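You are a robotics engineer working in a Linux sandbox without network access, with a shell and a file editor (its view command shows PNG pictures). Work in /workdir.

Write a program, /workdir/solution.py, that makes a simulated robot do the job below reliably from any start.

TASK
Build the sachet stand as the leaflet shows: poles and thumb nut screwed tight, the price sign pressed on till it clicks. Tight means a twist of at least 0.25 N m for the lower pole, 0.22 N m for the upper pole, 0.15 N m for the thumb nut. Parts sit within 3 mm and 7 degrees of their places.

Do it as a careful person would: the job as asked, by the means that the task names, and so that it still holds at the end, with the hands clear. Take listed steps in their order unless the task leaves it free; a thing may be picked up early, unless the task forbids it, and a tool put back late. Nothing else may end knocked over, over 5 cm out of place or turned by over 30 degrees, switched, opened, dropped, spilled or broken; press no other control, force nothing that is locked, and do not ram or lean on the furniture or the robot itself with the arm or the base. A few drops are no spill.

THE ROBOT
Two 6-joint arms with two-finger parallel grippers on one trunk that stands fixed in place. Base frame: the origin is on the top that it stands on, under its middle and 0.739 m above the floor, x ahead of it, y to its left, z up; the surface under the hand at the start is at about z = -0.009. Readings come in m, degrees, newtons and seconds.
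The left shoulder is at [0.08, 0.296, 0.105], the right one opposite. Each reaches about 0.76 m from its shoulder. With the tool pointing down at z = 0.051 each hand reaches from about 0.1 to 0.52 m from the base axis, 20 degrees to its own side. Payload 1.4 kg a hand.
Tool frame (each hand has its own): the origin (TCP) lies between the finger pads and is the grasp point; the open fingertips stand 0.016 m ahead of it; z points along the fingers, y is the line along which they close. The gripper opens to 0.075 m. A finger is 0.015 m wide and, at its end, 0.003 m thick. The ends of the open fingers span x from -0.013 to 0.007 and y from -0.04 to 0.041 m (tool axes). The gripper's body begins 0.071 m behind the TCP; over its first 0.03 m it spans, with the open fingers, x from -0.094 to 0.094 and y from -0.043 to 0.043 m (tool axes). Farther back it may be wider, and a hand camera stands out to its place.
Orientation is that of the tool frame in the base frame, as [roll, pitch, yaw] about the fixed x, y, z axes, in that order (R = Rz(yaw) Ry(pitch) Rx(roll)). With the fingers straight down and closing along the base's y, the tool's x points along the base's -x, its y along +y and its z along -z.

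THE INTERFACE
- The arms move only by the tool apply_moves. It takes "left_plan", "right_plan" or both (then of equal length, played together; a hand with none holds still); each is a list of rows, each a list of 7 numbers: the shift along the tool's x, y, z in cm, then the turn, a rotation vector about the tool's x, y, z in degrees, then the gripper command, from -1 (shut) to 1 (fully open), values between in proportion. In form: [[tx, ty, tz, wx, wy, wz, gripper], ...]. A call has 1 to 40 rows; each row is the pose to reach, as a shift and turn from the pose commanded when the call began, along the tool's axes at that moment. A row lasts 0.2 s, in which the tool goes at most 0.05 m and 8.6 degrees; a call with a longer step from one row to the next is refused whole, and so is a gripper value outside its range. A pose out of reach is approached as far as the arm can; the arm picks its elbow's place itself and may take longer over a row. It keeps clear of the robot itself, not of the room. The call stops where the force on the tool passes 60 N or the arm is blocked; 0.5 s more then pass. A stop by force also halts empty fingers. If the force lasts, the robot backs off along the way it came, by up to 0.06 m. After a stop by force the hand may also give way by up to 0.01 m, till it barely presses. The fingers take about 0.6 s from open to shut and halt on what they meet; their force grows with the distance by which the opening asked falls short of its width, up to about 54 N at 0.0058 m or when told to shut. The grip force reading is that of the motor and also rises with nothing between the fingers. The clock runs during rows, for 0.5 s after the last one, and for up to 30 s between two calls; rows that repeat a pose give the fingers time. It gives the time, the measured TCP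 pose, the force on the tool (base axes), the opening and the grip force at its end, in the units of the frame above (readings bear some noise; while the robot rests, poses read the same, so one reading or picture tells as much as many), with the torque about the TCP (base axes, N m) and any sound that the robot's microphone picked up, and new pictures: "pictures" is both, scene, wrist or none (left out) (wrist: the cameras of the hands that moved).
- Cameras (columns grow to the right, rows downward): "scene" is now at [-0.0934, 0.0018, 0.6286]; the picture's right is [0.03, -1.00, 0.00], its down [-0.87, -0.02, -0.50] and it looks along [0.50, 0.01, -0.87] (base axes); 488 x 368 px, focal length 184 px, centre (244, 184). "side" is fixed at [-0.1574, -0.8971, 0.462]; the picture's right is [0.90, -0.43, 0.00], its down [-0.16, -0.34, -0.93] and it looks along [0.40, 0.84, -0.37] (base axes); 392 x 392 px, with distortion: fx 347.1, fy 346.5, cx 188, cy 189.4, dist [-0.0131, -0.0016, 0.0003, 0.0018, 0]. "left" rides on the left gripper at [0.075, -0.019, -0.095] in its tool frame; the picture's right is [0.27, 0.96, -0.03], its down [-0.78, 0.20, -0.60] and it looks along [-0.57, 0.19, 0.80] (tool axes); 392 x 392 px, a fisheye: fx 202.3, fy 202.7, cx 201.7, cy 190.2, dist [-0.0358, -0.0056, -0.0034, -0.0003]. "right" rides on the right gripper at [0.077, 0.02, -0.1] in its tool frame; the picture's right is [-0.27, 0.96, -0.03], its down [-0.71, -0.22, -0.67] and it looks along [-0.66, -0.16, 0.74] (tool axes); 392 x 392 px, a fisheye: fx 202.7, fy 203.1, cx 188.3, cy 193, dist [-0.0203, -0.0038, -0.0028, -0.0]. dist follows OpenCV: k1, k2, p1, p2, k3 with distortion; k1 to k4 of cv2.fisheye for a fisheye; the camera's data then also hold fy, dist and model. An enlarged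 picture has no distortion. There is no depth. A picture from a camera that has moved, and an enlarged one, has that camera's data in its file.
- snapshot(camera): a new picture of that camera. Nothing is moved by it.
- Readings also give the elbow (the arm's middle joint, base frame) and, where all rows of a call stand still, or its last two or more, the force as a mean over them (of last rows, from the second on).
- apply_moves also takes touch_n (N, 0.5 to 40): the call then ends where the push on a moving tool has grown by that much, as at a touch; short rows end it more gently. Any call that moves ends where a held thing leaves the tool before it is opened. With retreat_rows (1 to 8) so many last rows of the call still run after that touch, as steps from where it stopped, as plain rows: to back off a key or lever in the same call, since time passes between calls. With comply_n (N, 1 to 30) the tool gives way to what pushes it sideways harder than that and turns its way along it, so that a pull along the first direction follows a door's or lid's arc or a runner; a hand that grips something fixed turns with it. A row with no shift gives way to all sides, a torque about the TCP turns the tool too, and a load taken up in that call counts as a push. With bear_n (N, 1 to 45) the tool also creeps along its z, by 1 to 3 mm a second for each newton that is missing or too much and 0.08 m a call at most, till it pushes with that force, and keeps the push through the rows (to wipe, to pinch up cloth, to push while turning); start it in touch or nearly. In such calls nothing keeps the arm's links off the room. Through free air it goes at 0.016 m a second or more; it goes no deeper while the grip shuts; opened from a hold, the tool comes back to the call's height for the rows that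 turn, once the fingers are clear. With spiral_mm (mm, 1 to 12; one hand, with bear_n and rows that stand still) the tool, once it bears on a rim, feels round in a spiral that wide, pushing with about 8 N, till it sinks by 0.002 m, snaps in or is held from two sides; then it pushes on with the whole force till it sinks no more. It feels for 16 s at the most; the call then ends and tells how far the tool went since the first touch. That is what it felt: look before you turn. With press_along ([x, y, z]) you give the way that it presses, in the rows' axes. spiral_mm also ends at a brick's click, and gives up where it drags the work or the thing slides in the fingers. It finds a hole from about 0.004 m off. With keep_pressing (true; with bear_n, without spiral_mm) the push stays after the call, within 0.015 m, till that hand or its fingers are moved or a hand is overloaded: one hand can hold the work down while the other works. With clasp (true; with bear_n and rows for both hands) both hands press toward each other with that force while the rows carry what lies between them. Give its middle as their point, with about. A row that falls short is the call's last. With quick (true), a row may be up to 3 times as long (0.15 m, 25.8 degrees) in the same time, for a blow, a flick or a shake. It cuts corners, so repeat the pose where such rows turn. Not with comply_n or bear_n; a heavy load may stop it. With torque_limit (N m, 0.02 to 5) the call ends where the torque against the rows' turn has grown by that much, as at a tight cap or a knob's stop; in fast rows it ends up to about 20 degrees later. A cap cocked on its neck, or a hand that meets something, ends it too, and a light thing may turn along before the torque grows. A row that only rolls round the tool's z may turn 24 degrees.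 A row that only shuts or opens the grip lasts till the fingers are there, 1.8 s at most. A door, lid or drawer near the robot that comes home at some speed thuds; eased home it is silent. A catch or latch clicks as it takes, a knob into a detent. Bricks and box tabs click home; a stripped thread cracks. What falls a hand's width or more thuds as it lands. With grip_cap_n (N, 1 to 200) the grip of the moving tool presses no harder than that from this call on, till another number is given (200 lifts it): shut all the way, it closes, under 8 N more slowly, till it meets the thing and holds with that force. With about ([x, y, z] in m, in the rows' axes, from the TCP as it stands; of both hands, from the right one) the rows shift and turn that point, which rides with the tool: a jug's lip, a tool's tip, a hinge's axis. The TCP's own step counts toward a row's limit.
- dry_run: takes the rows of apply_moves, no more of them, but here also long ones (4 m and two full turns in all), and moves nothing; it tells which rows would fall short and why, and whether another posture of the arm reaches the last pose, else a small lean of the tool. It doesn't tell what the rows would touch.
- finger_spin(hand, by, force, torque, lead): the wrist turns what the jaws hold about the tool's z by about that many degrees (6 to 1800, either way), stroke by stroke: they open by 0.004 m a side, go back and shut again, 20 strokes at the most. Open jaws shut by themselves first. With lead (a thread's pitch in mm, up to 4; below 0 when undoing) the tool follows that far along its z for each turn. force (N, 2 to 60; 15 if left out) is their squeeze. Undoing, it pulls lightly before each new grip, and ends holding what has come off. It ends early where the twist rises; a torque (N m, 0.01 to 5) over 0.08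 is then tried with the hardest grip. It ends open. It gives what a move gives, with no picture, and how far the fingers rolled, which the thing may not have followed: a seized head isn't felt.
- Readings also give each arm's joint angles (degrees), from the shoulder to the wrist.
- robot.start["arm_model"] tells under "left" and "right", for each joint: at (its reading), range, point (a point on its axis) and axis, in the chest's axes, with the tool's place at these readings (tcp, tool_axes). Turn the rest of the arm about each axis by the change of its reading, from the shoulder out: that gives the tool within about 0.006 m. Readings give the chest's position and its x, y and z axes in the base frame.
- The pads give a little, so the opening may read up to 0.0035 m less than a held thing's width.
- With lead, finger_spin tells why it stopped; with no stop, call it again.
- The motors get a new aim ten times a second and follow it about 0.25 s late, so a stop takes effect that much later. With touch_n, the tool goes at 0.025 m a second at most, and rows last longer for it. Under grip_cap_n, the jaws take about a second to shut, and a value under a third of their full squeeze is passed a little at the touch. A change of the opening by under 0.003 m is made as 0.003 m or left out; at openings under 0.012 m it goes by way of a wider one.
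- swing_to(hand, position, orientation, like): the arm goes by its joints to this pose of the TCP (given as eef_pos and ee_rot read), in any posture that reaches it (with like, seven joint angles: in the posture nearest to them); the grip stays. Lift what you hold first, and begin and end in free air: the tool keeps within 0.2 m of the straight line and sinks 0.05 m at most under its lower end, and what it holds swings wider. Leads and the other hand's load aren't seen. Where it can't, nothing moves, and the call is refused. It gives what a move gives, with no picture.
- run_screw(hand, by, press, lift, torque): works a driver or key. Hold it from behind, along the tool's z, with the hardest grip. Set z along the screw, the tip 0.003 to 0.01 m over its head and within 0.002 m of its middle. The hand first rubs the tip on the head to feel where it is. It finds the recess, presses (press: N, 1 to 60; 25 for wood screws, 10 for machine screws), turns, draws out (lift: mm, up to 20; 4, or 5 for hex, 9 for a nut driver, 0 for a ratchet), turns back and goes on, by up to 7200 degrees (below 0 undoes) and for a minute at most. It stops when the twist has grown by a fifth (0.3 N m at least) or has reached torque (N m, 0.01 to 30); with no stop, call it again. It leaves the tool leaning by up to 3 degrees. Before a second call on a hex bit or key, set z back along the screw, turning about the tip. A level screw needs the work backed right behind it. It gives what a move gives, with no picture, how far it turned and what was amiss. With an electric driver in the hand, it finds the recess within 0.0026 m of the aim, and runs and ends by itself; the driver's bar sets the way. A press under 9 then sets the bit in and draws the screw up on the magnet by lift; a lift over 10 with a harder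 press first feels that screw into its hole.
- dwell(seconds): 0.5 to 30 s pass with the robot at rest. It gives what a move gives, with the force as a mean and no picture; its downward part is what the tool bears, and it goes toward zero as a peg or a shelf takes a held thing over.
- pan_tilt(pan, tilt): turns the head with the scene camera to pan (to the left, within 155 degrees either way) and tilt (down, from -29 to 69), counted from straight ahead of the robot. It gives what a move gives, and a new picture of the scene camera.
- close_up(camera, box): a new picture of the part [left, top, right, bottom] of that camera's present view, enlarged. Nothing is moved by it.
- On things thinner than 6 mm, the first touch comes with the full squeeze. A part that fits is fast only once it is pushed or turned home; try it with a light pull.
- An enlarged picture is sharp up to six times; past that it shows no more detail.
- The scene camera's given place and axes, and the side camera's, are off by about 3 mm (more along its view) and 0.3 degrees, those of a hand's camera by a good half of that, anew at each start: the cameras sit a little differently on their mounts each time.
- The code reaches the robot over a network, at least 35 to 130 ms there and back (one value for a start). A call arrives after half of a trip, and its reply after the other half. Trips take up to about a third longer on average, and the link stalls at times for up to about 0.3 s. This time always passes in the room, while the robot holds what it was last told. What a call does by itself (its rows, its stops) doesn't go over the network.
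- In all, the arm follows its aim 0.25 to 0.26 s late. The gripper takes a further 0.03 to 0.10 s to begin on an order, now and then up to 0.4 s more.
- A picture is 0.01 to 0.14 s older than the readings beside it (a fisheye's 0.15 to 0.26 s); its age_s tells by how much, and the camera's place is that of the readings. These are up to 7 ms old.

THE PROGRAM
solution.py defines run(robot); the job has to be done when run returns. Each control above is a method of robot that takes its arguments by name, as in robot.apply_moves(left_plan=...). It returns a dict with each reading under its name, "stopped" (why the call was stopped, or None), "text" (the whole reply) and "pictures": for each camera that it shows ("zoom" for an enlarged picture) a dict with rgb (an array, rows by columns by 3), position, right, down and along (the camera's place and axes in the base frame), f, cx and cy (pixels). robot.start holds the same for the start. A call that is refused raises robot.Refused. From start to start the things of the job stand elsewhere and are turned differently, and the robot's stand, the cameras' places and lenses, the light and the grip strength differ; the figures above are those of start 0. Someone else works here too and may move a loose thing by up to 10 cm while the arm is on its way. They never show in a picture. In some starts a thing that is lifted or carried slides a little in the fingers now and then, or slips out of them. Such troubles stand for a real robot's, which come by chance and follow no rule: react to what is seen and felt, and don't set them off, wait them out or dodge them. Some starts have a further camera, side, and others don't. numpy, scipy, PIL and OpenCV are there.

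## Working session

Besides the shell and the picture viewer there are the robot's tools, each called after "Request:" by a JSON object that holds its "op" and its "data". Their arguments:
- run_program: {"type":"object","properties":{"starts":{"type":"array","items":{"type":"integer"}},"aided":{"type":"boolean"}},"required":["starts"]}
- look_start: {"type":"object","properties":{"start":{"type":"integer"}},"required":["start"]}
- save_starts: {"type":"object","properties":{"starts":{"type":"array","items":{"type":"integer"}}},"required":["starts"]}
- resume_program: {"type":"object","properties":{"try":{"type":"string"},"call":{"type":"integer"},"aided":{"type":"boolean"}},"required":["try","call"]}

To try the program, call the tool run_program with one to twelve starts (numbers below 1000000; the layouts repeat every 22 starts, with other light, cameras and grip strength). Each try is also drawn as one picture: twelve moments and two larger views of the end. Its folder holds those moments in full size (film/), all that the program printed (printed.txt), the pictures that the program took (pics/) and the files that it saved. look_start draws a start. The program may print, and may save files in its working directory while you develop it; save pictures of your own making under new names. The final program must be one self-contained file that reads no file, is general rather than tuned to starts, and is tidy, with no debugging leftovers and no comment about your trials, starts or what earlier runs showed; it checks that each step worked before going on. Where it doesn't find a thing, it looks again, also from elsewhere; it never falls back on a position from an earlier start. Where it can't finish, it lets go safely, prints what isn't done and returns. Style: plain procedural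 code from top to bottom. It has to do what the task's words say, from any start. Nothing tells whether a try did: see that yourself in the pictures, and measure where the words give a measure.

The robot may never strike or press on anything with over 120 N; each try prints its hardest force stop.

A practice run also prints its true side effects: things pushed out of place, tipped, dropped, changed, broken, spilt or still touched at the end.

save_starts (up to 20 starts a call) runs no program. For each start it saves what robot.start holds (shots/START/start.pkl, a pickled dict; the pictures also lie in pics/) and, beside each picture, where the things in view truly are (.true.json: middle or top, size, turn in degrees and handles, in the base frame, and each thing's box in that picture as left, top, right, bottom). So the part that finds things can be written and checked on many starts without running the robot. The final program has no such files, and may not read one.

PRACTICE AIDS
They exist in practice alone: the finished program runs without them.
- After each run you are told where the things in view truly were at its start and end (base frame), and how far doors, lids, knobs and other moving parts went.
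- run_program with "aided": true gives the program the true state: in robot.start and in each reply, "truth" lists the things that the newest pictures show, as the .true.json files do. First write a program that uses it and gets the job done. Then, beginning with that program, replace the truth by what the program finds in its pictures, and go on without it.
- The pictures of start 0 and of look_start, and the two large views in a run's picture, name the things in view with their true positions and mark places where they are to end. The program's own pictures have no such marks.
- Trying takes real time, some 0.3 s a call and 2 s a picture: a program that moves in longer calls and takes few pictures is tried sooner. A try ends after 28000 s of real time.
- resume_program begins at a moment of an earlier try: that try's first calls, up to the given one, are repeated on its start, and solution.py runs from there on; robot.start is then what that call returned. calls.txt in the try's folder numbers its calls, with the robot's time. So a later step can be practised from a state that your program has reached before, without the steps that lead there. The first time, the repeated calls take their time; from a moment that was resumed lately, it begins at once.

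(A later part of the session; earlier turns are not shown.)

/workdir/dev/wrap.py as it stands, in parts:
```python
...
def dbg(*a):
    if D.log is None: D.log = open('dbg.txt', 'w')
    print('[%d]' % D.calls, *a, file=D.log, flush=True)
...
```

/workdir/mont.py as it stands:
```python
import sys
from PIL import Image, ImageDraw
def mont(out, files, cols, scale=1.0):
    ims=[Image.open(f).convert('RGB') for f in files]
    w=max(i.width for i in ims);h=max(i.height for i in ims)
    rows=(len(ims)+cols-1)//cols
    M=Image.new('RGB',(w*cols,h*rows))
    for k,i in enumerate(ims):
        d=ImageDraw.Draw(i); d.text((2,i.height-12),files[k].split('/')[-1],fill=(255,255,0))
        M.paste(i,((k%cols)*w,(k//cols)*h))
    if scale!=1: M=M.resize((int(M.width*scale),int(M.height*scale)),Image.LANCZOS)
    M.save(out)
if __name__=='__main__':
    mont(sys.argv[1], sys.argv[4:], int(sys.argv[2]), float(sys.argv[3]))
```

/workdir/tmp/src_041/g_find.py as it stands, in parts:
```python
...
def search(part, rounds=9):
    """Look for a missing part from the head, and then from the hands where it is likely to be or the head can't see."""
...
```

```bash
cd /workdir && cat src/d_vision.py | sed -n 1,283p
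```

```text
# ---------------------------------------------------------------- seeing

NEEDED = {"steel": 0.3, "white": 0.3, "blue": 0.38, "red": 0.36}


def developed(camera, picture):
    """An enlarged picture with its colour cast taken out."""
    rgb = picture["rgb"].astype(np.float32)
    grey = rgb[::4, ::4].reshape(-1, 3)
    grey = grey[(grey.min(1) > np.maximum(40, 0.68 * grey.max(1))) & (grey.max(1) < 240)]
    if len(grey) > 100:
        rgb *= np.median(grey.mean(1, keepdims=True) / grey, axis=0)
    return Record(camera=camera, rgb=rgb, f=picture["f"], centre=np.array([picture["cx"], picture["cy"]]) - 0.5, slopes={})


def pixels_of(view, points):
    return view.centre + view.f * points[:, :2] / np.maximum(points[:, 2:], 0.01)


def rays_of(view, pixels):
    return np.c_[(pixels - view.centre) / view.f, np.ones(len(pixels))]


def lens_pixels(camera, points):
    """Where points, given in a camera's axes, lie in its whole picture."""
    lens, flat = camera.lens, np.maximum(np.hypot(points[:, 0], points[:, 1]), 1e-9)
    angle = np.minimum(np.arctan2(flat, points[:, 2]), 1.45)
    if lens.get("model") == "fisheye":
        out = angle * (1 + sum(k * angle ** (2 * n + 2) for n, k in enumerate(lens["dist"])))
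    else:
        out = np.tan(angle)
    return [lens["cx"], lens["cy"]] + lens["f"] * points[:, :2] * (out / flat)[:, None]


def hue_of(colour):
    return HUES.get(colour, colour)


def tint(rgb, colour):
    """How strongly each pixel has the colour, from 0 to about 1, whatever its brightness. Brass is white where it glints."""
    hue, saturation, value = cv2.split(cv2.cvtColor(rgb, cv2.COLOR_RGB2HSV))
    middle, width = HUES[colour]
    level = saturation * value / (value + 25) * np.clip((width - np.abs(wrapped(hue - middle))) / 8, 0, 1)
    return np.maximum(level, np.clip((value - 215) / 45, 0, 0.7)) if colour == "brass" else level


def slopes(view, colour, shrink):
    """Downhill gradient of a colour's tint, or else of the brightness without its soft shades, in the picture made smaller."""
    key = colour if colour in HUES else "grey", shrink
    if key not in view.slopes:
        rgb = cv2.resize(view.rgb, None, fx=1 / shrink, fy=1 / shrink, interpolation=cv2.INTER_AREA)
        rgb = cv2.GaussianBlur(rgb, (0, 0), 0.9)
        level = tint(rgb, colour) if colour in HUES else np.log(rgb.mean(2) + 25)
        slope = np.dstack([cv2.Sobel(level, -1, 1, 0), cv2.Sobel(level, -1, 0, 1)]) / -8
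        if colour not in HUES:
            soft = cv2.GaussianBlur(slope, (0, 0), 3)
            slope -= np.clip(soft, np.minimum(slope, 0), np.maximum(slope, 0))
        view.slopes[key] = slope
    return view.slopes[key]


def response(view, edges, pixels, shrink):
    """Slope across each edge at its pixels (edges x tries x 2), and how much that looks like the edge (0 to 1)."""
    at = ((pixels + 0.5) / shrink - 0.5).astype(np.float32)
    slope = cv2.remap(slopes(view, edges.colour, shrink), at, None, cv2.INTER_LINEAR)
    if edges.mark.any():
        slope[edges.mark] = cv2.remap(slopes(view, "grey", shrink), at[edges.mark], None, cv2.INTER_LINEAR)
    across = slope[..., 0] * edges.normal[:, :1] + slope[..., 1] * edges.normal[:, 1:]
    falling, rising = {"white": (1, 0.5), "steel": (1, 1)}.get(edges.colour, (1, 0))
    weight = np.where(edges.mark[:, None], 1, np.where(across > 0, falling, rising)).astype(np.float32)
    floor = np.where(edges.mark | (edges.colour not in HUES), 0.005, 0.03).astype(np.float32)[:, None]
    return np.abs(across) * weight, weight * (across ** 2 / (slope[..., 0] ** 2 + slope[..., 1] ** 2 + floor ** 2)) ** 1.5


def scaled(T):
    return T @ np.diag([size(), size(), size(), 1])


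def entry_depth(planes, rays):
    """Depth at which each ray from the origin enters a convex body; infinite where it misses."""
    slope = rays @ planes[:, :3].T
    depth = -planes[:, 3] / np.where(slope == 0, 1e-12, slope)
    enters, leaves = np.where(slope < 0, depth, 0).max(1), np.where(slope >= 0, depth, np.inf).min(1)
    return np.where(enters < leaves, enters, np.inf)


def blockers(camera, spared):
    """The arms and the known parts, as (pose, bodies, colour)."""
    bodies = [(scaled(where(part)), part.kind.bodies, part.kind.colour) for part in W.parts if part.found and part is not spared]
    for arm in W.arms:
        links = link_poses(arm.base.pose, true_joints(arm, arm.q))
        bodies.append((links[5], hand_solids(round(arm.opening / MM), 1.5 if camera is arm.camera else 3), None))
        bodies += [(links[k], [body], None) for k, body in ARM_SOLIDS if k < 2 or camera is not arm.camera]
    return bodies


def screens(camera, part, seen_at):
    """What could hide the part from the camera: (planes in the camera's axes, whether it has the part's colour)."""
    eye = inverse(where(camera))
    middle = carry(seen_at, part.kind.middle[None])[0]
    half = 1.5 * part.kind.radius * norm(middle) / middle[2] ** 2
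    found = []
    for T, solids, colour in blockers(camera, part):
        for body in solids:
            corners = carry(eye @ T, body.corners)
            off = corners[:, :2] / np.maximum(corners[:, 2:], 0.001) - middle[:2] / middle[2]
            if (off.min(0) < half).all() and (off.max(0) > -half).all():
                found.append((body.planes @ inverse(eye @ T), hue_of(colour) == hue_of(part.kind.colour)))
    return found


def outline(view, shape, T, hiding, count):
    """About so many points on the visible edges of a shape that has the pose T in the camera's axes."""
    X, lines, owners = scaled(T), [], []
    for k, body in enumerate(shape.solids):
        corners = carry(X, body.corners)
        hull = cv2.convexHull(pixels_of(view, corners).astype(np.float32), returnPoints=False)[:, 0]
        lines.append(corners[np.r_[hull, hull[0]]])
        owners += [k] * len(hull)
    if T[:3, 2] @ carry(X, np.array([[0, 0, shape.height]]))[0] < -0.25 * norm(T[:3, 3]):
        lines += [carry(X, mark) for mark in shape.marks]
        owners += [-1] * sum(len(mark) - 1 for mark in shape.marks)
    starts, ends = np.vstack([line[:-1] for line in lines]), np.vstack([line[1:] for line in lines])
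    along = pixels_of(view, ends) - pixels_of(view, starts)
    length = norm(along, axis=1) + 1e-9
    marks = np.interp((np.arange(count) + 0.5) / count * length.sum(), np.r_[0, length.cumsum()], np.arange(len(length) + 1))
    k = marks.astype(int)
    points = starts[k] + (marks - k)[:, None] * (ends[k] - starts[k])
    normal, owner = along[k] @ [[0, -1], [1, 0]] / length[k, None], np.array(owners)[k]
    pixels = pixels_of(view, points)
    beside = rays_of(view, pixels + normal * (0.3 * MM * view.f / points[:, 2:]))
    own = np.ones(count, bool)
    for k, body in enumerate(shape.solids):
        depth = entry_depth(body.planes @ inverse(X), beside)
        alike = (owner >= 0) & (shape.colour in HUES)
        own &= (owner == k) | np.where(alike, np.isinf(depth), depth > points[:, 2] - 1.5 * MM)
    shown = own & ((pixels > 3) & (pixels < np.array(view.rgb.shape[1::-1]) - 4)).all(1)
    for planes, alike in hiding:
        depth = entry_depth(planes, beside)
        shown &= np.isinf(depth) if alike else depth > points[:, 2] - 1.5 * MM
    return Record(points=points[shown], pixels=pixels[shown], normal=normal[shown].astype(np.float32),
                  mark=owner[shown] < 0, colour=shape.colour, share=shown.sum() / max(own.sum(), 1), whole=own.sum())


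def best_shift(view, edges, covariance):
    """The shift in the picture, within three standard deviations, that lays the edges best on it, and its score."""
    reach = 3 * np.sqrt(np.diag(covariance))
    shrink = int(np.clip(reach.max() / 20, 1, max(1, np.ptp(edges.pixels, axis=0).max() / 25)))
    steps = [np.arange(-n, n + 1) * 1.5 * shrink for n in np.minimum(reach / (1.5 * shrink), 60).astype(int)]
    shifts = np.stack(np.meshgrid(*steps), -1).reshape(-1, 2)
    distance = ((shifts @ inverse(covariance)) * shifts).sum(1)
    shifts, distance = shifts[distance <= 9], distance[distance <= 9]
    score = response(view, edges, edges.pixels[:, None] + shifts, shrink)[1].mean(0) * (1 - 0.015 * distance)
    return shifts[score.argmax()], score.max()


def edge_rates(view, edges, origin):
    """Pixels by which each edge moves outward per nudge of its part, per change of size and per bloom of the outline."""
    points, normal = edges.points, edges.normal
    push = np.c_[normal, -(normal * points[:, :2]).sum(1) / points[:, 2]] * view.f / points[:, 2:]
    return np.c_[push, np.cross(points - origin, push), (push * (points - origin)).sum(1) / size(), ~edges.mark]


def fit_edges(view, shape, T, covariance, hiding, window):
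    """Pull a shape from the pose T onto the picture's edges, held by the covariance of its pose and size."""
    sizes, axes = np.linalg.eigh(block_diag(covariance, 0.7 ** 2))
    root, step, offsets = axes * np.sqrt(np.maximum(sizes, 0)), np.zeros(8), np.arange(-9, 10)
    for width in (window, max(window / 2, 2.5), 2.5, 1.5):
        pose, shrink, taken = nudged(T, step), max(1, round(width / 3)), np.r_[step[:6], 0, 0]
        edges = outline(view, shape, pose, hiding, 200)
        if len(edges.points) < 12:
            return None
        rates = edge_rates(view, edges, pose[:3, 3])
        tries = (rates @ (step - taken))[:, None] + offsets * shrink
        slope, like = response(view, edges, edges.pixels[:, None] + edges.normal[:, None] * tries[..., None], shrink)
        before, here, after = slope[:, :-2], slope[:, 1:-1], slope[:, 2:]
        like = like[:, 1:-1] * ((here >= before) & (here > after)) * np.sqrt(here / (slope.max(1, keepdims=True) + 1e-6))
        peaks = tries[:, 1:-1] + shrink * np.clip((after - before) / np.maximum(4 * here - 2 * before - 2 * after, 1e-6), -1, 1)
        for narrow in (1, 0.8, 0.65, 0.5):
            weights = like * np.exp(-0.5 * ((peaks - (rates @ (step - taken))[:, None]) / (width * narrow)) ** 2)
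            misfit, weight = peaks[np.arange(len(peaks)), weights.argmax(1)], weights.max(1)
            noise = np.hypot(0.4, 0.1 * MM * view.f / edges.points[:, 2].mean()) * np.sqrt(edges.whole / 16)
            A = rates @ root * np.sqrt(weight)[:, None] / noise
            step = root @ np.linalg.solve(A.T @ A + np.eye(8), A.T @ ((misfit + rates @ taken) * np.sqrt(weight) / noise))
    rows = np.c_[rates[:, [7]], rates[:, :7], misfit + rates[:, :6] @ (taken - step)[:6]] * np.sqrt(weight)[:, None] / noise
    rows = np.linalg.qr(np.r_[rows, np.eye(9)[:1] / 0.7], mode="r")[1:8, 1:]
    return Record(pose=nudged(T, step), rates=rows[:, :7], misfit=rows[:, 7], support=weight.mean(), share=edges.share,
                  edges=edges, weight=weight, found=edges.pixels + edges.normal * misfit[:, None])


def with_size(H):
    return np.r_[H, np.eye(1, len(W.x))]


def match(view, part, play, draws=0):
    """Fit a part that may have moved by its play, from its estimated pose and so many others near that."""
    T, H = relation(part, view.camera)
    H = with_size(H)
    covariance = 2 * H @ W.P @ H.T + H[:, part.slot] @ slack(part, play) @ H[:, part.slot].T
    covariance += np.diag(np.r_[spread(0.3, 0.3), 0] ** 2)
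    middle = carry(scaled(T), part.kind.middle[None])
    if middle[0, 2] < 0.03:
        return None
    hiding = screens(view.camera, part, T)
    cross = Record(points=np.repeat(middle, 2, 0), normal=np.eye(2), mark=np.ones(2, bool))
    rates = edge_rates(view, cross, T[:3, 3])[:, :7]
    scatter = rates @ covariance @ rates.T + np.eye(2)
    gain = covariance @ rates.T @ inverse(scatter)
    steps = np.random.default_rng(0).multivariate_normal(np.zeros(7), covariance, draws + 1, check_valid="ignore")
    steps[0], starts = 0, []
    for step in steps - steps @ rates.T @ gain.T:
        edges = outline(view, part.kind, nudged(T, step), hiding, 90)
        if len(edges.points) >= 8:
            moved, score = best_shift(view, edges, scatter)
            starts.append((score * edges.share ** 0.3, nudged(T, step + gain @ moved)))
    starts.sort(key=lambda start: -start[0])
    window = np.clip(np.sqrt(scatter.trace()) / 2, 3, 9)
    fits = [fit_edges(view, part.kind, pose, covariance, hiding, window) for _, pose in starts[:3]]
    fits.append(fit_edges(view, part.kind, T, covariance, hiding, 2.5))
    return max(filter(None, fits), key=lambda fit: fit.support * fit.share ** 0.3, default=None)


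def measurement(camera, part, fit):
    """A fit as rows for the Kalman filter."""
    T, H = relation(part, camera)
    blur = fit.rates[:, :6] * spread(0.1 + 0.3 * norm(T[:3, 3]), 0.25)
    if part.kind.colour not in HUES:
        blur = np.c_[2 * blur, fit.rates[:, :3] @ carry(T, part.kind.middle[None])[0] * 0.02]
    whiten = inverse(np.linalg.cholesky(np.eye(7) + blur @ blur.T))
    return whiten @ fit.rates @ with_size(H), whiten @ (fit.misfit + fit.rates[:, :6] @ gap(T, fit.pose))


def judge(view, part, play=None, draws=0):
    """Measure a part in a picture. True if it is there, False if it is not, None if the picture can't tell."""
    play = part.play if play is None else play
    fit = match(view, part, play, draws)
    if fit is None or fit.share < 0.25:
        return None
    if fit.support < NEEDED.get(part.kind.colour, 0.45):
        return False
    H, misfit = measurement(view.camera, part, fit)
    if surprise(H, misfit) > 22:
        before = W.P.copy()
        loosen(part, play)
        if surprise(H, misfit) > 45:
            W.P = before
            return False
    absorb(H, misfit)
    return True


def close_up(camera, points, margin):
    """An enlarged picture round points given in the camera's axes, or None if they are out of its view."""
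    if np.median(points[:, 2] / norm(points, axis=1)) < 0.5:
        return None
    pixels, whole = lens_pixels(camera, points), np.array(camera.lens["rgb"].shape[1::-1])
    border = margin * camera.lens["f"] / norm(points.mean(0))
    middle, half = (pixels.min(0) + pixels.max(0)) / 2, np.maximum(np.ptp(pixels, axis=0) / 2 + border, whole / 12)
    if (middle < 0).any() or (middle > whole).any():
        return None
    box = np.r_[np.maximum(middle - half, 0), np.minimum(middle + half, whole)].astype(int).tolist()
    return developed(camera, W.robot.close_up(camera=camera.name, box=box)["pictures"]["zoom"])


def in_sight(camera, part):
    """The share of a part's edges that nothing known hides from the camera."""
    T = relation(part, camera)[0]
    middle = carry(scaled(T), part.kind.middle[None])[0]
    if middle[2] < 0.5 * norm(middle):
        return 0
    blank = Record(f=200, centre=np.array([350, 350]), rgb=np.empty((700, 700, 0)))
    return outline(blank, part.kind, T, screens(camera, part, T), 60).share


def look(camera, part, play=None, draws=0):
    """Take a picture of a part and measure it; the answer is that of judge."""
    if in_sight(camera, part) < 0.25:
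        return None
    margin = 3 * MM + 2.5 * max(doubt(part, camera)[:2].max(), (part.play if play is None else play)[:3].max())
    view = close_up(camera, carry(scaled(relation(part, camera)[0]), part.kind.corners), margin)
    return view and judge(view, part, play, draws)
```

```bash
cd /workdir && a=runs/043_start156; b=runs/043_start155; python3 mont.py tmp/m.png 4 0.8 $a/fit_0587_* $a/fit_0606_* $a/fit_0581_* $a/fit_0584_* $b/fit_0900_* $b/fit_0940_* $b/fit_0953_* $b/fit_0955_*; ./dv 043_start156 0 560 'fit left (hook|nut)' 150; ./dv 043_start155 860 900 'fit.*(nut|cover)|EDGE|THREAD' 150
```

```text
[21] fit left hook sup .00 sh 1.00 sur 0 mm [1.5 -5.1 -7.2] deg [-.7 1. -1.6]
[22] fit left hook sup .00 sh 1.00 sur 0 mm [.4 -16.8 -1.] deg [.4 .8 -2.7]
[23] fit left hook sup .00 sh 1.00 sur 0 mm [-3.2 -15.3 3.] deg [1.1 -1.6 -2.]
[26] fit left hook sup .00 sh 1.00 sur 0 mm [-3.6 -18.7 -7.9] deg [-.4 -.4 1.7]
[27] fit left hook sup .00 sh .95 sur 0 mm [-4.6 -15.9 -12.9] deg [.8 -.3 -1.2]
[28] fit left hook sup .00 sh .99 sur 0 mm [-1.9 -18.6 -6.6] deg [.2 .1 .1]
[29] fit left hook sup .00 sh 1.00 sur 0 mm [-3.9 -17.7 -5.2] deg [.9 .1 -2.3]
[31] fit left hook sup .00 sh 1.00 sur 0 mm [-9. -19.5 -5.9] deg [1.6 -1. -1.2]
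[32] fit left hook sup .00 sh 1.00 sur 0 mm [-8.1 -20.4 -10.9] deg [1.4 -.1 -1.]
[866] fit right cover sup .59 sh .90 sur 1 mm [-.2 -1. .5] deg [.1 .1 -.1]
[867] fit scene cover sup .83 sh .47 sur 1 mm [-.1 .2 .3] deg [.3 .7 1.2]
[868] fit scene nut sup .69 sh 1.00 sur 2 mm [-0. .1 -0.] deg [-0. -.1 -.1]
[871] fit right nut sup .60 sh 1.00 sur 3 mm [.7 -.4 .5] deg [.3 1.3 -.1]
[873] fit right nut sup .57 sh 1.00 sur 3 mm [-.5 -.4 .2] deg [.2 .6 0.]
[879] fit right nut sup .67 sh .75 sur 0 mm [.1 .3 0.] deg [.6 -.2 -0.]
[880] fit scene cover sup .71 sh .92 sur 5 mm [.3 -.9 2.2] deg [.7 -3.5 -6.2]
[882] fit right nut sup .61 sh .66 sur 0 mm [-0. -.1 .2] deg [.1 -.2 .2]
[883] fit right cover sup .63 sh .93 sur 7 mm [1.9 -0. .5] deg [-.6 .7 .1]
[884] fit scene cover sup .71 sh .95 sur 4 mm [.4 -.6 1.1] deg [.6 -2.3 -4.4]
[886] fit right nut sup .61 sh .66 sur 0 mm [-0. -0. .1] deg [.1 -.1 0.]
[887] fit right cover sup .61 sh .93 sur 8 mm [0. -.2 .5] deg [-1.3 -6.4 .7]
[888] fit scene cover sup .75 sh .88 sur 3 mm [.3 -.5 1.1] deg [.5 -2.5 -4.7]
[890] fit right nut sup .60 sh .65 sur 0 mm [.1 -.1 .4] deg [0. 1.3 .2]
[891] EDGE nut 232.7 0 [.2 -.6 231.3 .1 .2 21.2] 227.18017040433588
[892] EDGE nut 227 0 [-.4 -.1 226.1 .1 .1 21.4] 222.05948583696977
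[893] THREAD -3.1534557759994755
[899] fit right cover sup .58 sh .81 sur 2 mm [.3 .3 -.3] deg [.4 .9 .1]
[900] fit right nut sup .43 sh .69 sur 27 mm [-.6 -3.8 .9] deg [.7 -2.8 .4]
```

View /workdir/tmp/m.png

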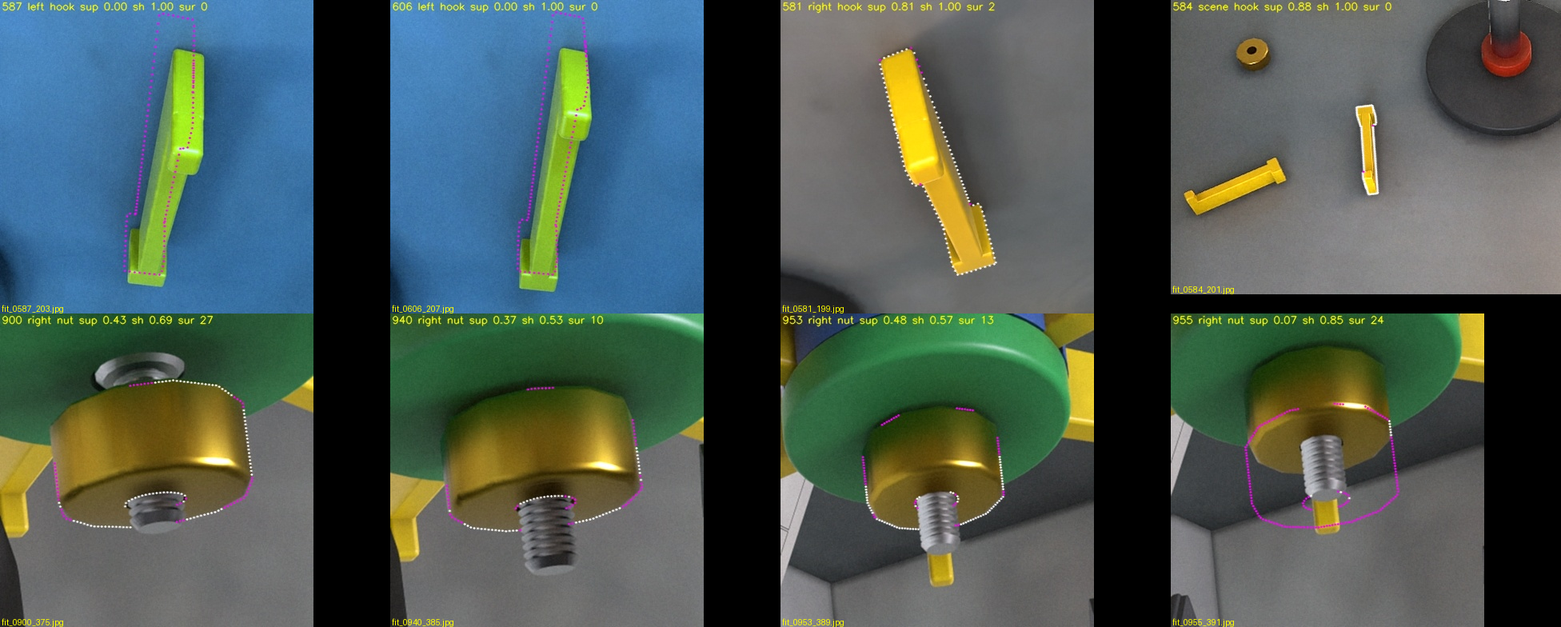

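```bash
cd /workdir && cat > dev/casts.py <<'EOF'
import glob, json, numpy as np, os, re
from PIL import Image
rows=[]
for f in sorted(glob.glob('runs/0*_start*/pics/000_*.png')+glob.glob('shots/*/pics/000_*.png')):
    cam=f.split('_')[-1][:-4]
    if cam=='side': continue
    s=int(re.search(r'(?:start|shots/)(\d+)',f).group(1))
    a=np.asarray(Image.open(f).convert('RGB')).astype(float).reshape(-1,3)
    a=a[(a.max(1)>50)&(a.max(1)<240)&(a.min(1)>8)]
    g=np.median(a.mean(1,keepdims=True)/a,axis=0)
    rows.append((s,cam,*g,f))
seen={}
for r in rows: seen.setdefault(r[:2],r)
R=list(seen.values()); print(len(R))
R.sort(key=lambda r:-max(r[2:5])/min(r[2:5]))
for r in R[:25]: print(r[0],r[1],np.round(r[2:5],2),r[5])
print(np.percentile([max(r[2:5])/min(r[2:5]) for r in R],[50,75,90,95,99]))
EOF
python3 dev/casts.py; ls runs/043_start156/pics | sort -n | head -8; ls runs | tr '\n' ' ' | cut -c1-300; ls shots | wc -l
```

```text
285
156 left [2.08 0.95 0.68] runs/042_start156/pics/000_left.png
64 left [1.15 1.01 0.88] runs/034_start64/pics/000_left.png
112 right [1.17 0.97 0.9 ] runs/033_start112/pics/000_right.png
100 right [1.15 0.99 0.9 ] runs/041_start100/pics/000_right.png
82 left [1.11 1.03 0.88] runs/036_start82/pics/000_left.png
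25 scene [1.15 0.96 0.91] runs/031_start25/pics/000_scene.png
0 left [1.12 1.   0.9 ] runs/001_start0/pics/000_left.png
9 right [1.13 0.99 0.9 ] runs/007_start9/pics/000_right.png
132 left [1.12 0.99 0.91] runs/034_start132/pics/000_left.png
42 left [1.11 1.   0.91] runs/032_start42/pics/000_left.png
118 scene [1.11 0.99 0.91] runs/033_start118/pics/000_scene.png
110 right [1.13 0.93 0.96] runs/032_start110/pics/000_right.png
120 left [1.11 0.99 0.91] runs/033_start120/pics/000_left.png
37 left [1.11 0.99 0.92] runs/032_start37/pics/000_left.png
19 left [1.1  1.   0.91] runs/029_start19/pics/000_left.png
36 right [1.13 0.94 0.96] runs/032_start36/pics/000_right.png
60 left [1.08 1.04 0.9 ] runs/034_start60/pics/000_left.png
157 left [1.12 0.97 0.93] runs/033_start157/pics/000_left.png
116 scene [1.1  1.   0.92] runs/033_start116/pics/000_scene.png
137 left [1.11 0.96 0.94] runs/036_start137/pics/000_left.png
83 scene [0.96 0.95 1.12] runs/036_start83/pics/000_scene.png
78 left [1.08 1.01 0.92] runs/036_start78/pics/000_left.png
82 scene [1.08 1.02 0.92] runs/036_start82/pics/000_scene.png
25 left [1.09 0.99 0.93] runs/031_start25/pics/000_left.png
63 left [1.11 0.94 0.96] runs/034_start63/pics/000_left.png
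[1.08319029 1.12734522 1.17418076 1.20698828 1.2842077 ]
000_left.json
000_left.png
000_right.json
000_right.png
000_scene.json
000_scene.png
000_side.json
000_side.png
001_start0 003_start0 003_start1 003_start6 004_start1 004_start6 004_start8 005_start10 005_start6 006_start5 007_start0 007_start1 007_start10 007_start11 007_start2 007_start3 007_start4 007_start5 007_start6 007_start7 007_start8 007_start9 008_start6 008_start7 009_start0 010_start0 011_start0 
12
```

```bash
cd /workdir && cat > dev/nuts.py <<'EOF'
import glob,re,numpy as np,sys
name=sys.argv[1]; prev={'nut':'cover','lower pole':'collar','upper pole':'lower pole'}[name]
out=[]
for d in sorted(glob.glob('runs/03[2346]_start*')+glob.glob('runs/04[13]_start*')):
    t=open(d+'/dbg.txt').read()
    m=re.search(r'STEP %s True(.*?)STEP %s'%(prev,name),t,re.S)
    if not m or 'THREAD' not in m.group(1): continue
    u=m.group(1); th=float(re.search(r'THREAD (\S+)',u).group(1)); u=u[u.index('THREAD'):]
    tw=re.findall(r'TWIST (\d+) \w+ (\S+) h (\S+)',u)
    sup=[float(x) for x in re.findall(r'fit (?:left|right) %s sup (\S+)'%name,u)]
    dy=[np.array(x.split(),float)[1] for x in re.findall(r'fit (?:left|right) %s sup.*?mm \[(.*?)\]'%name,u)]
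    sc=[float(x) for x in re.findall(r'fit scene %s sup (\S+)'%name,u)]
    s=int(d.split('start')[1])
    out.append((s%22,s,th,tw[-1][0],tw[-1][2],min(sup),np.median(sup),dy[0],min(sc or [9])))
for o in sorted(out): print('%d/%d th%.1f n%s h%s s%.2f/%.2f dy%.1f sc%.2f'%o, end=' | ')
EOF
python3 dev/nuts.py nut
```

```text
0/110 th-0.7 n21 h-0.1 s0.37/0.44 dy-0.8 sc0.44 | 0/132 th-1.1 n21 h0.9 s0.33/0.53 dy-0.5 sc0.44 | 1/111 th-3.2 n19 h-0.6 s0.31/0.42 dy-3.0 sc0.24 | 1/133 th-3.1 n16 h0.1 s0.25/0.40 dy-2.5 sc0.33 | 1/155 th-3.2 n17 h2.8 s0.07/0.42 dy-3.8 sc0.43 | 2/112 th-2.1 n15 h1.3 s0.25/0.34 dy-1.9 sc9.00 | 2/134 th-1.3 n15 h0.5 s0.26/0.47 dy-2.2 sc9.00 | 3/135 th-2.8 n17 h0.3 s0.32/0.47 dy-2.5 sc9.00 | 3/157 th-2.7 n17 h0.9 s0.27/0.46 dy-2.4 sc9.00 | 4/114 th-2.5 n17 h0.6 s0.34/0.38 dy-2.1 sc0.40 | 4/136 th-2.7 n17 h2.5 s0.23/0.40 dy-2.3 sc0.41 | 5/115 th-0.2 n23 h0.5 s0.45/0.53 dy0.2 sc9.00 | 5/137 th-0.9 n23 h0.4 s0.40/0.45 dy-0.7 sc9.00 | 6/116 th-1.9 n17 h1.2 s0.42/0.53 dy-1.6 sc0.44 | 6/138 th-2.2 n17 h1.5 s0.37/0.44 dy-1.5 sc0.44 | 7/117 th-2.7 n16 h1.0 s0.33/0.46 dy-2.6 sc9.00 | 7/139 th-2.8 n16 h0.4 s0.44/0.56 dy-3.2 sc9.00 | 8/118 th-1.0 n20 h0.2 s0.31/0.51 dy-0.8 sc9.00 | 9/119 th-2.7 n15 h1.5 s0.42/0.55 dy-1.8 sc9.00 | 9/141 th-2.5 n15 h0.4 s0.20/0.42 dy-2.3 sc0.55 | 10/120 th-1.0 n19 h1.1 s0.38/0.45 dy-0.8 sc0.54 | 11/121 th-1.7 n18 h0.8 s0.26/0.41 dy-1.6 sc9.00 | 12/34 th-1.8 n18 h0.1 s0.46/0.49 dy-1.7 sc0.44 | 12/56 th-1.7 n18 h0.5 s0.44/0.50 dy-1.3 sc0.43 | 12/78 th-1.6 n17 h0.6 s0.29/0.47 dy-0.8 sc0.48 | 12/100 th-1.5 n18 h0.4 s0.34/0.45 dy-1.4 sc0.43 | 13/35 th-1.2 n19 h0.7 s0.32/0.43 dy-1.3 sc9.00 | 13/57 th-1.0 n19 h0.5 s0.35/0.42 dy-0.8 sc9.00 | 13/79 th-1.1 n19 h0.5 s0.40/0.48 dy-0.7 sc9.00 | 13/101 th-1.3 n19 h0.3 s0.32/0.43 dy-1.0 sc9.00 |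 14/58 th-0.1 n22 h1.6 s0.28/0.45 dy-0.7 sc9.00 | 14/80 th-0.5 n22 h1.4 s0.38/0.45 dy-0.3 sc9.00 | 15/37 th-0.7 n21 h0.6 s0.36/0.45 dy-0.5 sc9.00 | 15/59 th-0.9 n22 h-0.0 s0.34/0.51 dy-1.2 sc9.00 | 15/103 th-1.0 n21 h0.5 s0.28/0.50 dy-1.2 sc9.00 | 15/125 th-1.0 n22 h0.1 s0.27/0.45 dy-0.5 sc9.00 | 16/38 th-2.4 n16 h1.0 s0.36/0.51 dy-2.4 sc0.62 | 16/60 th-2.8 n16 h0.9 s0.28/0.46 dy-2.4 sc9.00 | 16/82 th-2.5 n16 h0.7 s0.32/0.51 dy-2.4 sc9.00 | 16/104 th-2.6 n16 h0.9 s0.34/0.47 dy-2.4 sc0.54 | 17/39 th-0.7 n20 h-0.0 s0.33/0.54 dy-0.6 sc9.00 | 17/61 th-0.5 n21 h-0.2 s0.29/0.47 dy-0.4 sc9.00 | 17/83 th-0.7 n21 h-0.4 s0.39/0.51 dy-0.4 sc9.00 | 17/105 th-0.6 n20 h0.3 s0.29/0.49 dy-0.1 sc9.00 | 18/40 th-2.2 n15 h0.6 s0.33/0.45 dy-2.2 sc9.00 | 18/62 th-2.2 n15 h0.6 s0.23/0.42 dy-1.8 sc9.00 | 18/84 th-2.5 n16 h0.6 s0.38/0.52 dy-2.1 sc9.00 | 18/106 th-2.0 n15 h0.5 s0.30/0.38 dy-2.0 sc9.00 | 19/41 th-2.4 n14 h0.9 s0.28/0.40 dy-2.4 sc9.00 | 19/63 th-2.6 n14 h0.5 s0.27/0.45 dy-2.8 sc9.00 | 19/85 th-3.1 n14 h0.5 s0.25/0.34 dy-3.0 sc9.00 | 20/42 th-2.4 n17 h1.0 s0.35/0.48 dy-2.2 sc0.39 | 20/64 th-2.2 n17 h1.3 s0.33/0.48 dy-1.7 sc0.44 | 20/86 th-2.3 n18 h0.4 s0.30/0.42 dy-2.9 sc0.39 | 21/43 th-1.2 n17 h0.7 s0.28/0.45 dy-1.6 sc9.00 | 21/65 th-2.7 n17 h-1.0 s0.28/0.39 dy-1.8 sc9.00 | 21/87 th-1.8 n17 h-0.3 s0.29/0.45 dy-2.0 sc9.00 | 
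```

```bash
cd /workdir && for n in "lower pole" "upper pole"; do python3 dev/nuts.py "$n" | tr '|' '\n' | awk '{split($1,a,"/"); if (a[1]!=p) printf "\n%s:", a[1]; p=a[1]; printf " %s,%s,%s", $2,$3,$4}' | tr '\n' ' ' | sed 's/th//g' | cut -c1-1400; echo; done; grep -n -A45 "^def begin" src/*.py | cut -d- -f3- | cut -c1-150; grep -n "HUES =\|PAINTS =\|developed(\|NEEDED" src/*.py | cut -c1-200; python3 mont.py tmp/m.png 3 1 runs/042_start156/pics/000_{left,right,scene}.png
```

```text
 0.3,n7,h0.3 0.4,n7,h0.6 1: -0.3,n7,h0.8 -0.5,n8,h-0.1 -0.6,n7,h0.2 2: 0.3,n7,h0.3 -1.8,n7,h-0.2 -1.0,n6,h1.4 3: -1.1,n7,h0.3 -0.7,n7,h0.1 -0.1,n7,h0.4 4: -1.2,n6,h0.5 -0.9,n6,h0.2 5: -1.5,n5,h1.2 -2.4,n5,h0.5 6: -1.9,n5,h1.0 -2.2,n5,h1.1 7: -1.1,n5,h1.3 -1.7,n5,h1.2 8: -1.6,n5,h1.1 9: -0.9,n6,h0.8 -0.5,n6,h0.4 10: -0.3,n6,h0.6 11: -0.5,n6,h0.6 12: -0.8,n7,h0.3 -0.0,n7,h0.8 -0.4,n7,h0.8 -0.6,n7,h0.6 13: -1.1,n5,h1.0 -1.2,n5,h1.5 -0.9,n5,h1.1 -1.5,n6,h0.2 14: -1.2,n6,h0.8 -2.1,n6,h0.7 -1.9,n6,h1.3 -1.7,n6,h0.5 15: -0.8,n7,h0.7 -0.7,n7,h0.3 -0.7,n7,h1.0 -0.9,n7,h1.1 -0.3,n7,h0.3 16: -1.0,n6,h1.2 -0.5,n6,h0.7 -0.7,n6,h1.0 -1.2,n6,h0.8 17: 0.4,n6,h0.2 -2.0,n6,h0.4 -1.7,n6,h0.9 18: -0.1,n7,h-0.2 0.8,n7,h0.5 0.8,n7,h0.4 -0.7,n7,h0.2 19: -0.8,n5,h1.1 -2.0,n5,h1.1 -2.7,n5,h1.1 20: -0.4,n7,h0.2 -0.9,n6,h1.1 0.9,n7,h0.9 21: -0.4,n7,h0.3 -0.3,n7,h0.2 : ,,

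 -0.8,n11,h0.5 -0.1,n11,h0.1 1: -0.6,n11,h-0.5 -0.8,n10,h-0.4 -1.0,n10,h-0.6 2: -0.6,n10,h-0.5 -1.3,n9,h0.1 0.6,n9,h0.6 3: -0.6,n10,h0.0 -0.6,n10,h-0.5 -0.8,n10,h0.4 4: -2.1,n9,h0.2 -1.3,n9,h-0.3 5: -0.6,n8,h0.5 -2.6,n8,h-0.4 6: -1.3,n7,h1.1 -2.4,n7,h0.9 7: -2.1,n7,h0.5 -2.7,n7,h0.6 8: -1.6,n8,h0.1 9: -1.0,n8,h0.4 -3.1,n8,h-0.3 10: -0.7,n10,h-0.1 11: -1.1,n8,h0.7 12: -1.4,n10,h-0.3 0.1,n10,h0.2 -0.3,n10,h-0.2 -0.6,n10,h-0.5 13: -1.4,n8,h0.2 -1.8,n8,h0.3 -1.6,n8,h0.3 -2.0,n8,h0.1 14: -0.8,n9,h0.7 -0.5,n9,h0.9 -1.8,n9,h0.3 15: -0.9,n10,h0.2 -1.0,n10,h0.0 -0.7,n10,h0.1 -1.3,n10,h-0.0 -1.9,n10,h-0.4 16: -0.8,n9,h-0.6 -1.9,n9,h-0.5 -1.4,n9,h-0.6 -1.7,n9,h-0.3 17: -1.0,n8,h0.3 -3.2,n8,h0.4 -1.9,n8,h0.6 -0.8,n8,h-0.1 18: -0.5,n11,h-0.8 -0.4,n9,h0.7 -0.1,n9,h0.2 -1.0,n10,h0.6 19: -1.2,n7,h0.2 -1.7,n7,h0.2 -2.3,n7,h-0.3 20: -1.5,n9,h-0.2 -0.6,n9,h0.3 -0.4,n9,h0.4 21: -0.8,n9,h0.1 -2.0,n9,h-2.7 -1.8,n9,h-0.2 : ,,

src/c_estimate.py:156:def begin(robot):
    """Set up the estimate from the first readings."""
    W.robot, W.reply, W.frames, W.arms, W.scenery, W.clutter = robot, robot.start, [], [], [], []
    W.stand_seen, W.clicked, W.border, W.other_end = True, False, -0.6, 0.18
    W.x, W.P, W.random = np.zeros(1), np.array([[0.04 ** 2]]), np.random.default_rng(0)
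    W.table = add_frame(None, shift(0, 0, -0.005), spread((0, 0, 7), 0))
    W.parts = [add_frame(W.table, np.eye(4), LYING, name=name, kind=KINDS[name], found=False, sure=False, faint=False, lost=False,
                         awry=False, refuted=[], play=LYING, grasp=np.eye(4)) for name in [*KINDS] + ["hook"] * 5]
    pictures = robot.start["pictures"]
    W.head = add_frame(None, lens_pose(pictures["scene"]), spread(0, 0))
    W.scene = add_frame(W.head, np.eye(4), spread((3, 3, 5), 0.3), name="scene")
    for name, side in (("left", 1), ("right", -1)):
        arm = Record(name=name, side=side, nominal=shift(0.06, 0.3 * side, 0), aim=read_pose(robot.start, name),
                     sense=np.zeros(6), drag=np.zeros((2, 6)), grip=1.0, gripped=1.0, barred=[],
                     opening=robot.start[name + "_grip_width"],
                     offset=add_unknowns([1.3, 1.2, 1.2, 3, 3, 3]), sag=add_unknowns([0, 1, 1, 1.3, 1.3, 1.3]),
                     backlash=add_unknowns([0.07] * 6), loose=add_unknowns(LOOSE))
        W.x[arm.sag], W.x[arm.backlash] = [0, 1.2, 0.6, 2.2, 2.2, 2.2], -0.1
        arm.q = joints_for(arm.nominal, arm.aim)
        arm.base = add_frame(None, arm.nominal, spread((9, 7, 5), 0.5))
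        arm.camera = add_frame(arm, inverse(arm.aim) @ lens_pose(pictures[name]), spread(2, 0.2), name=name)
        W.arms.append(arm)
    for camera in (W.scene, W.arms[0].camera, W.arms[1].camera):
        camera.lens = pictures[camera.name]
src/b_geometry.py:153:PAINTS = {"red": (-2, 26), "yellow": (45, 24), "green": (130, 45), "blue": (220, 30)}
src/b_geometry.py:154:HUES = dict(PAINTS, brass=PAINTS["yellow"])
src/d_vision.py:5:NEEDED = {"steel": 0.3, "white": 0.3, "blue": 0.38, "red": 0.36}
src/d_vision.py:8:def developed(camera, picture):
src/d_vision.py:241:    if fit.support < NEEDED.get(part.kind.colour, 0.45):
src/d_vision.py:264:    return developed(camera, W.robot.close_up(camera=camera.name, box=box)["pictures"]["zoom"])
src/g_find.py:24:    return developed(W.scene, whole)
```

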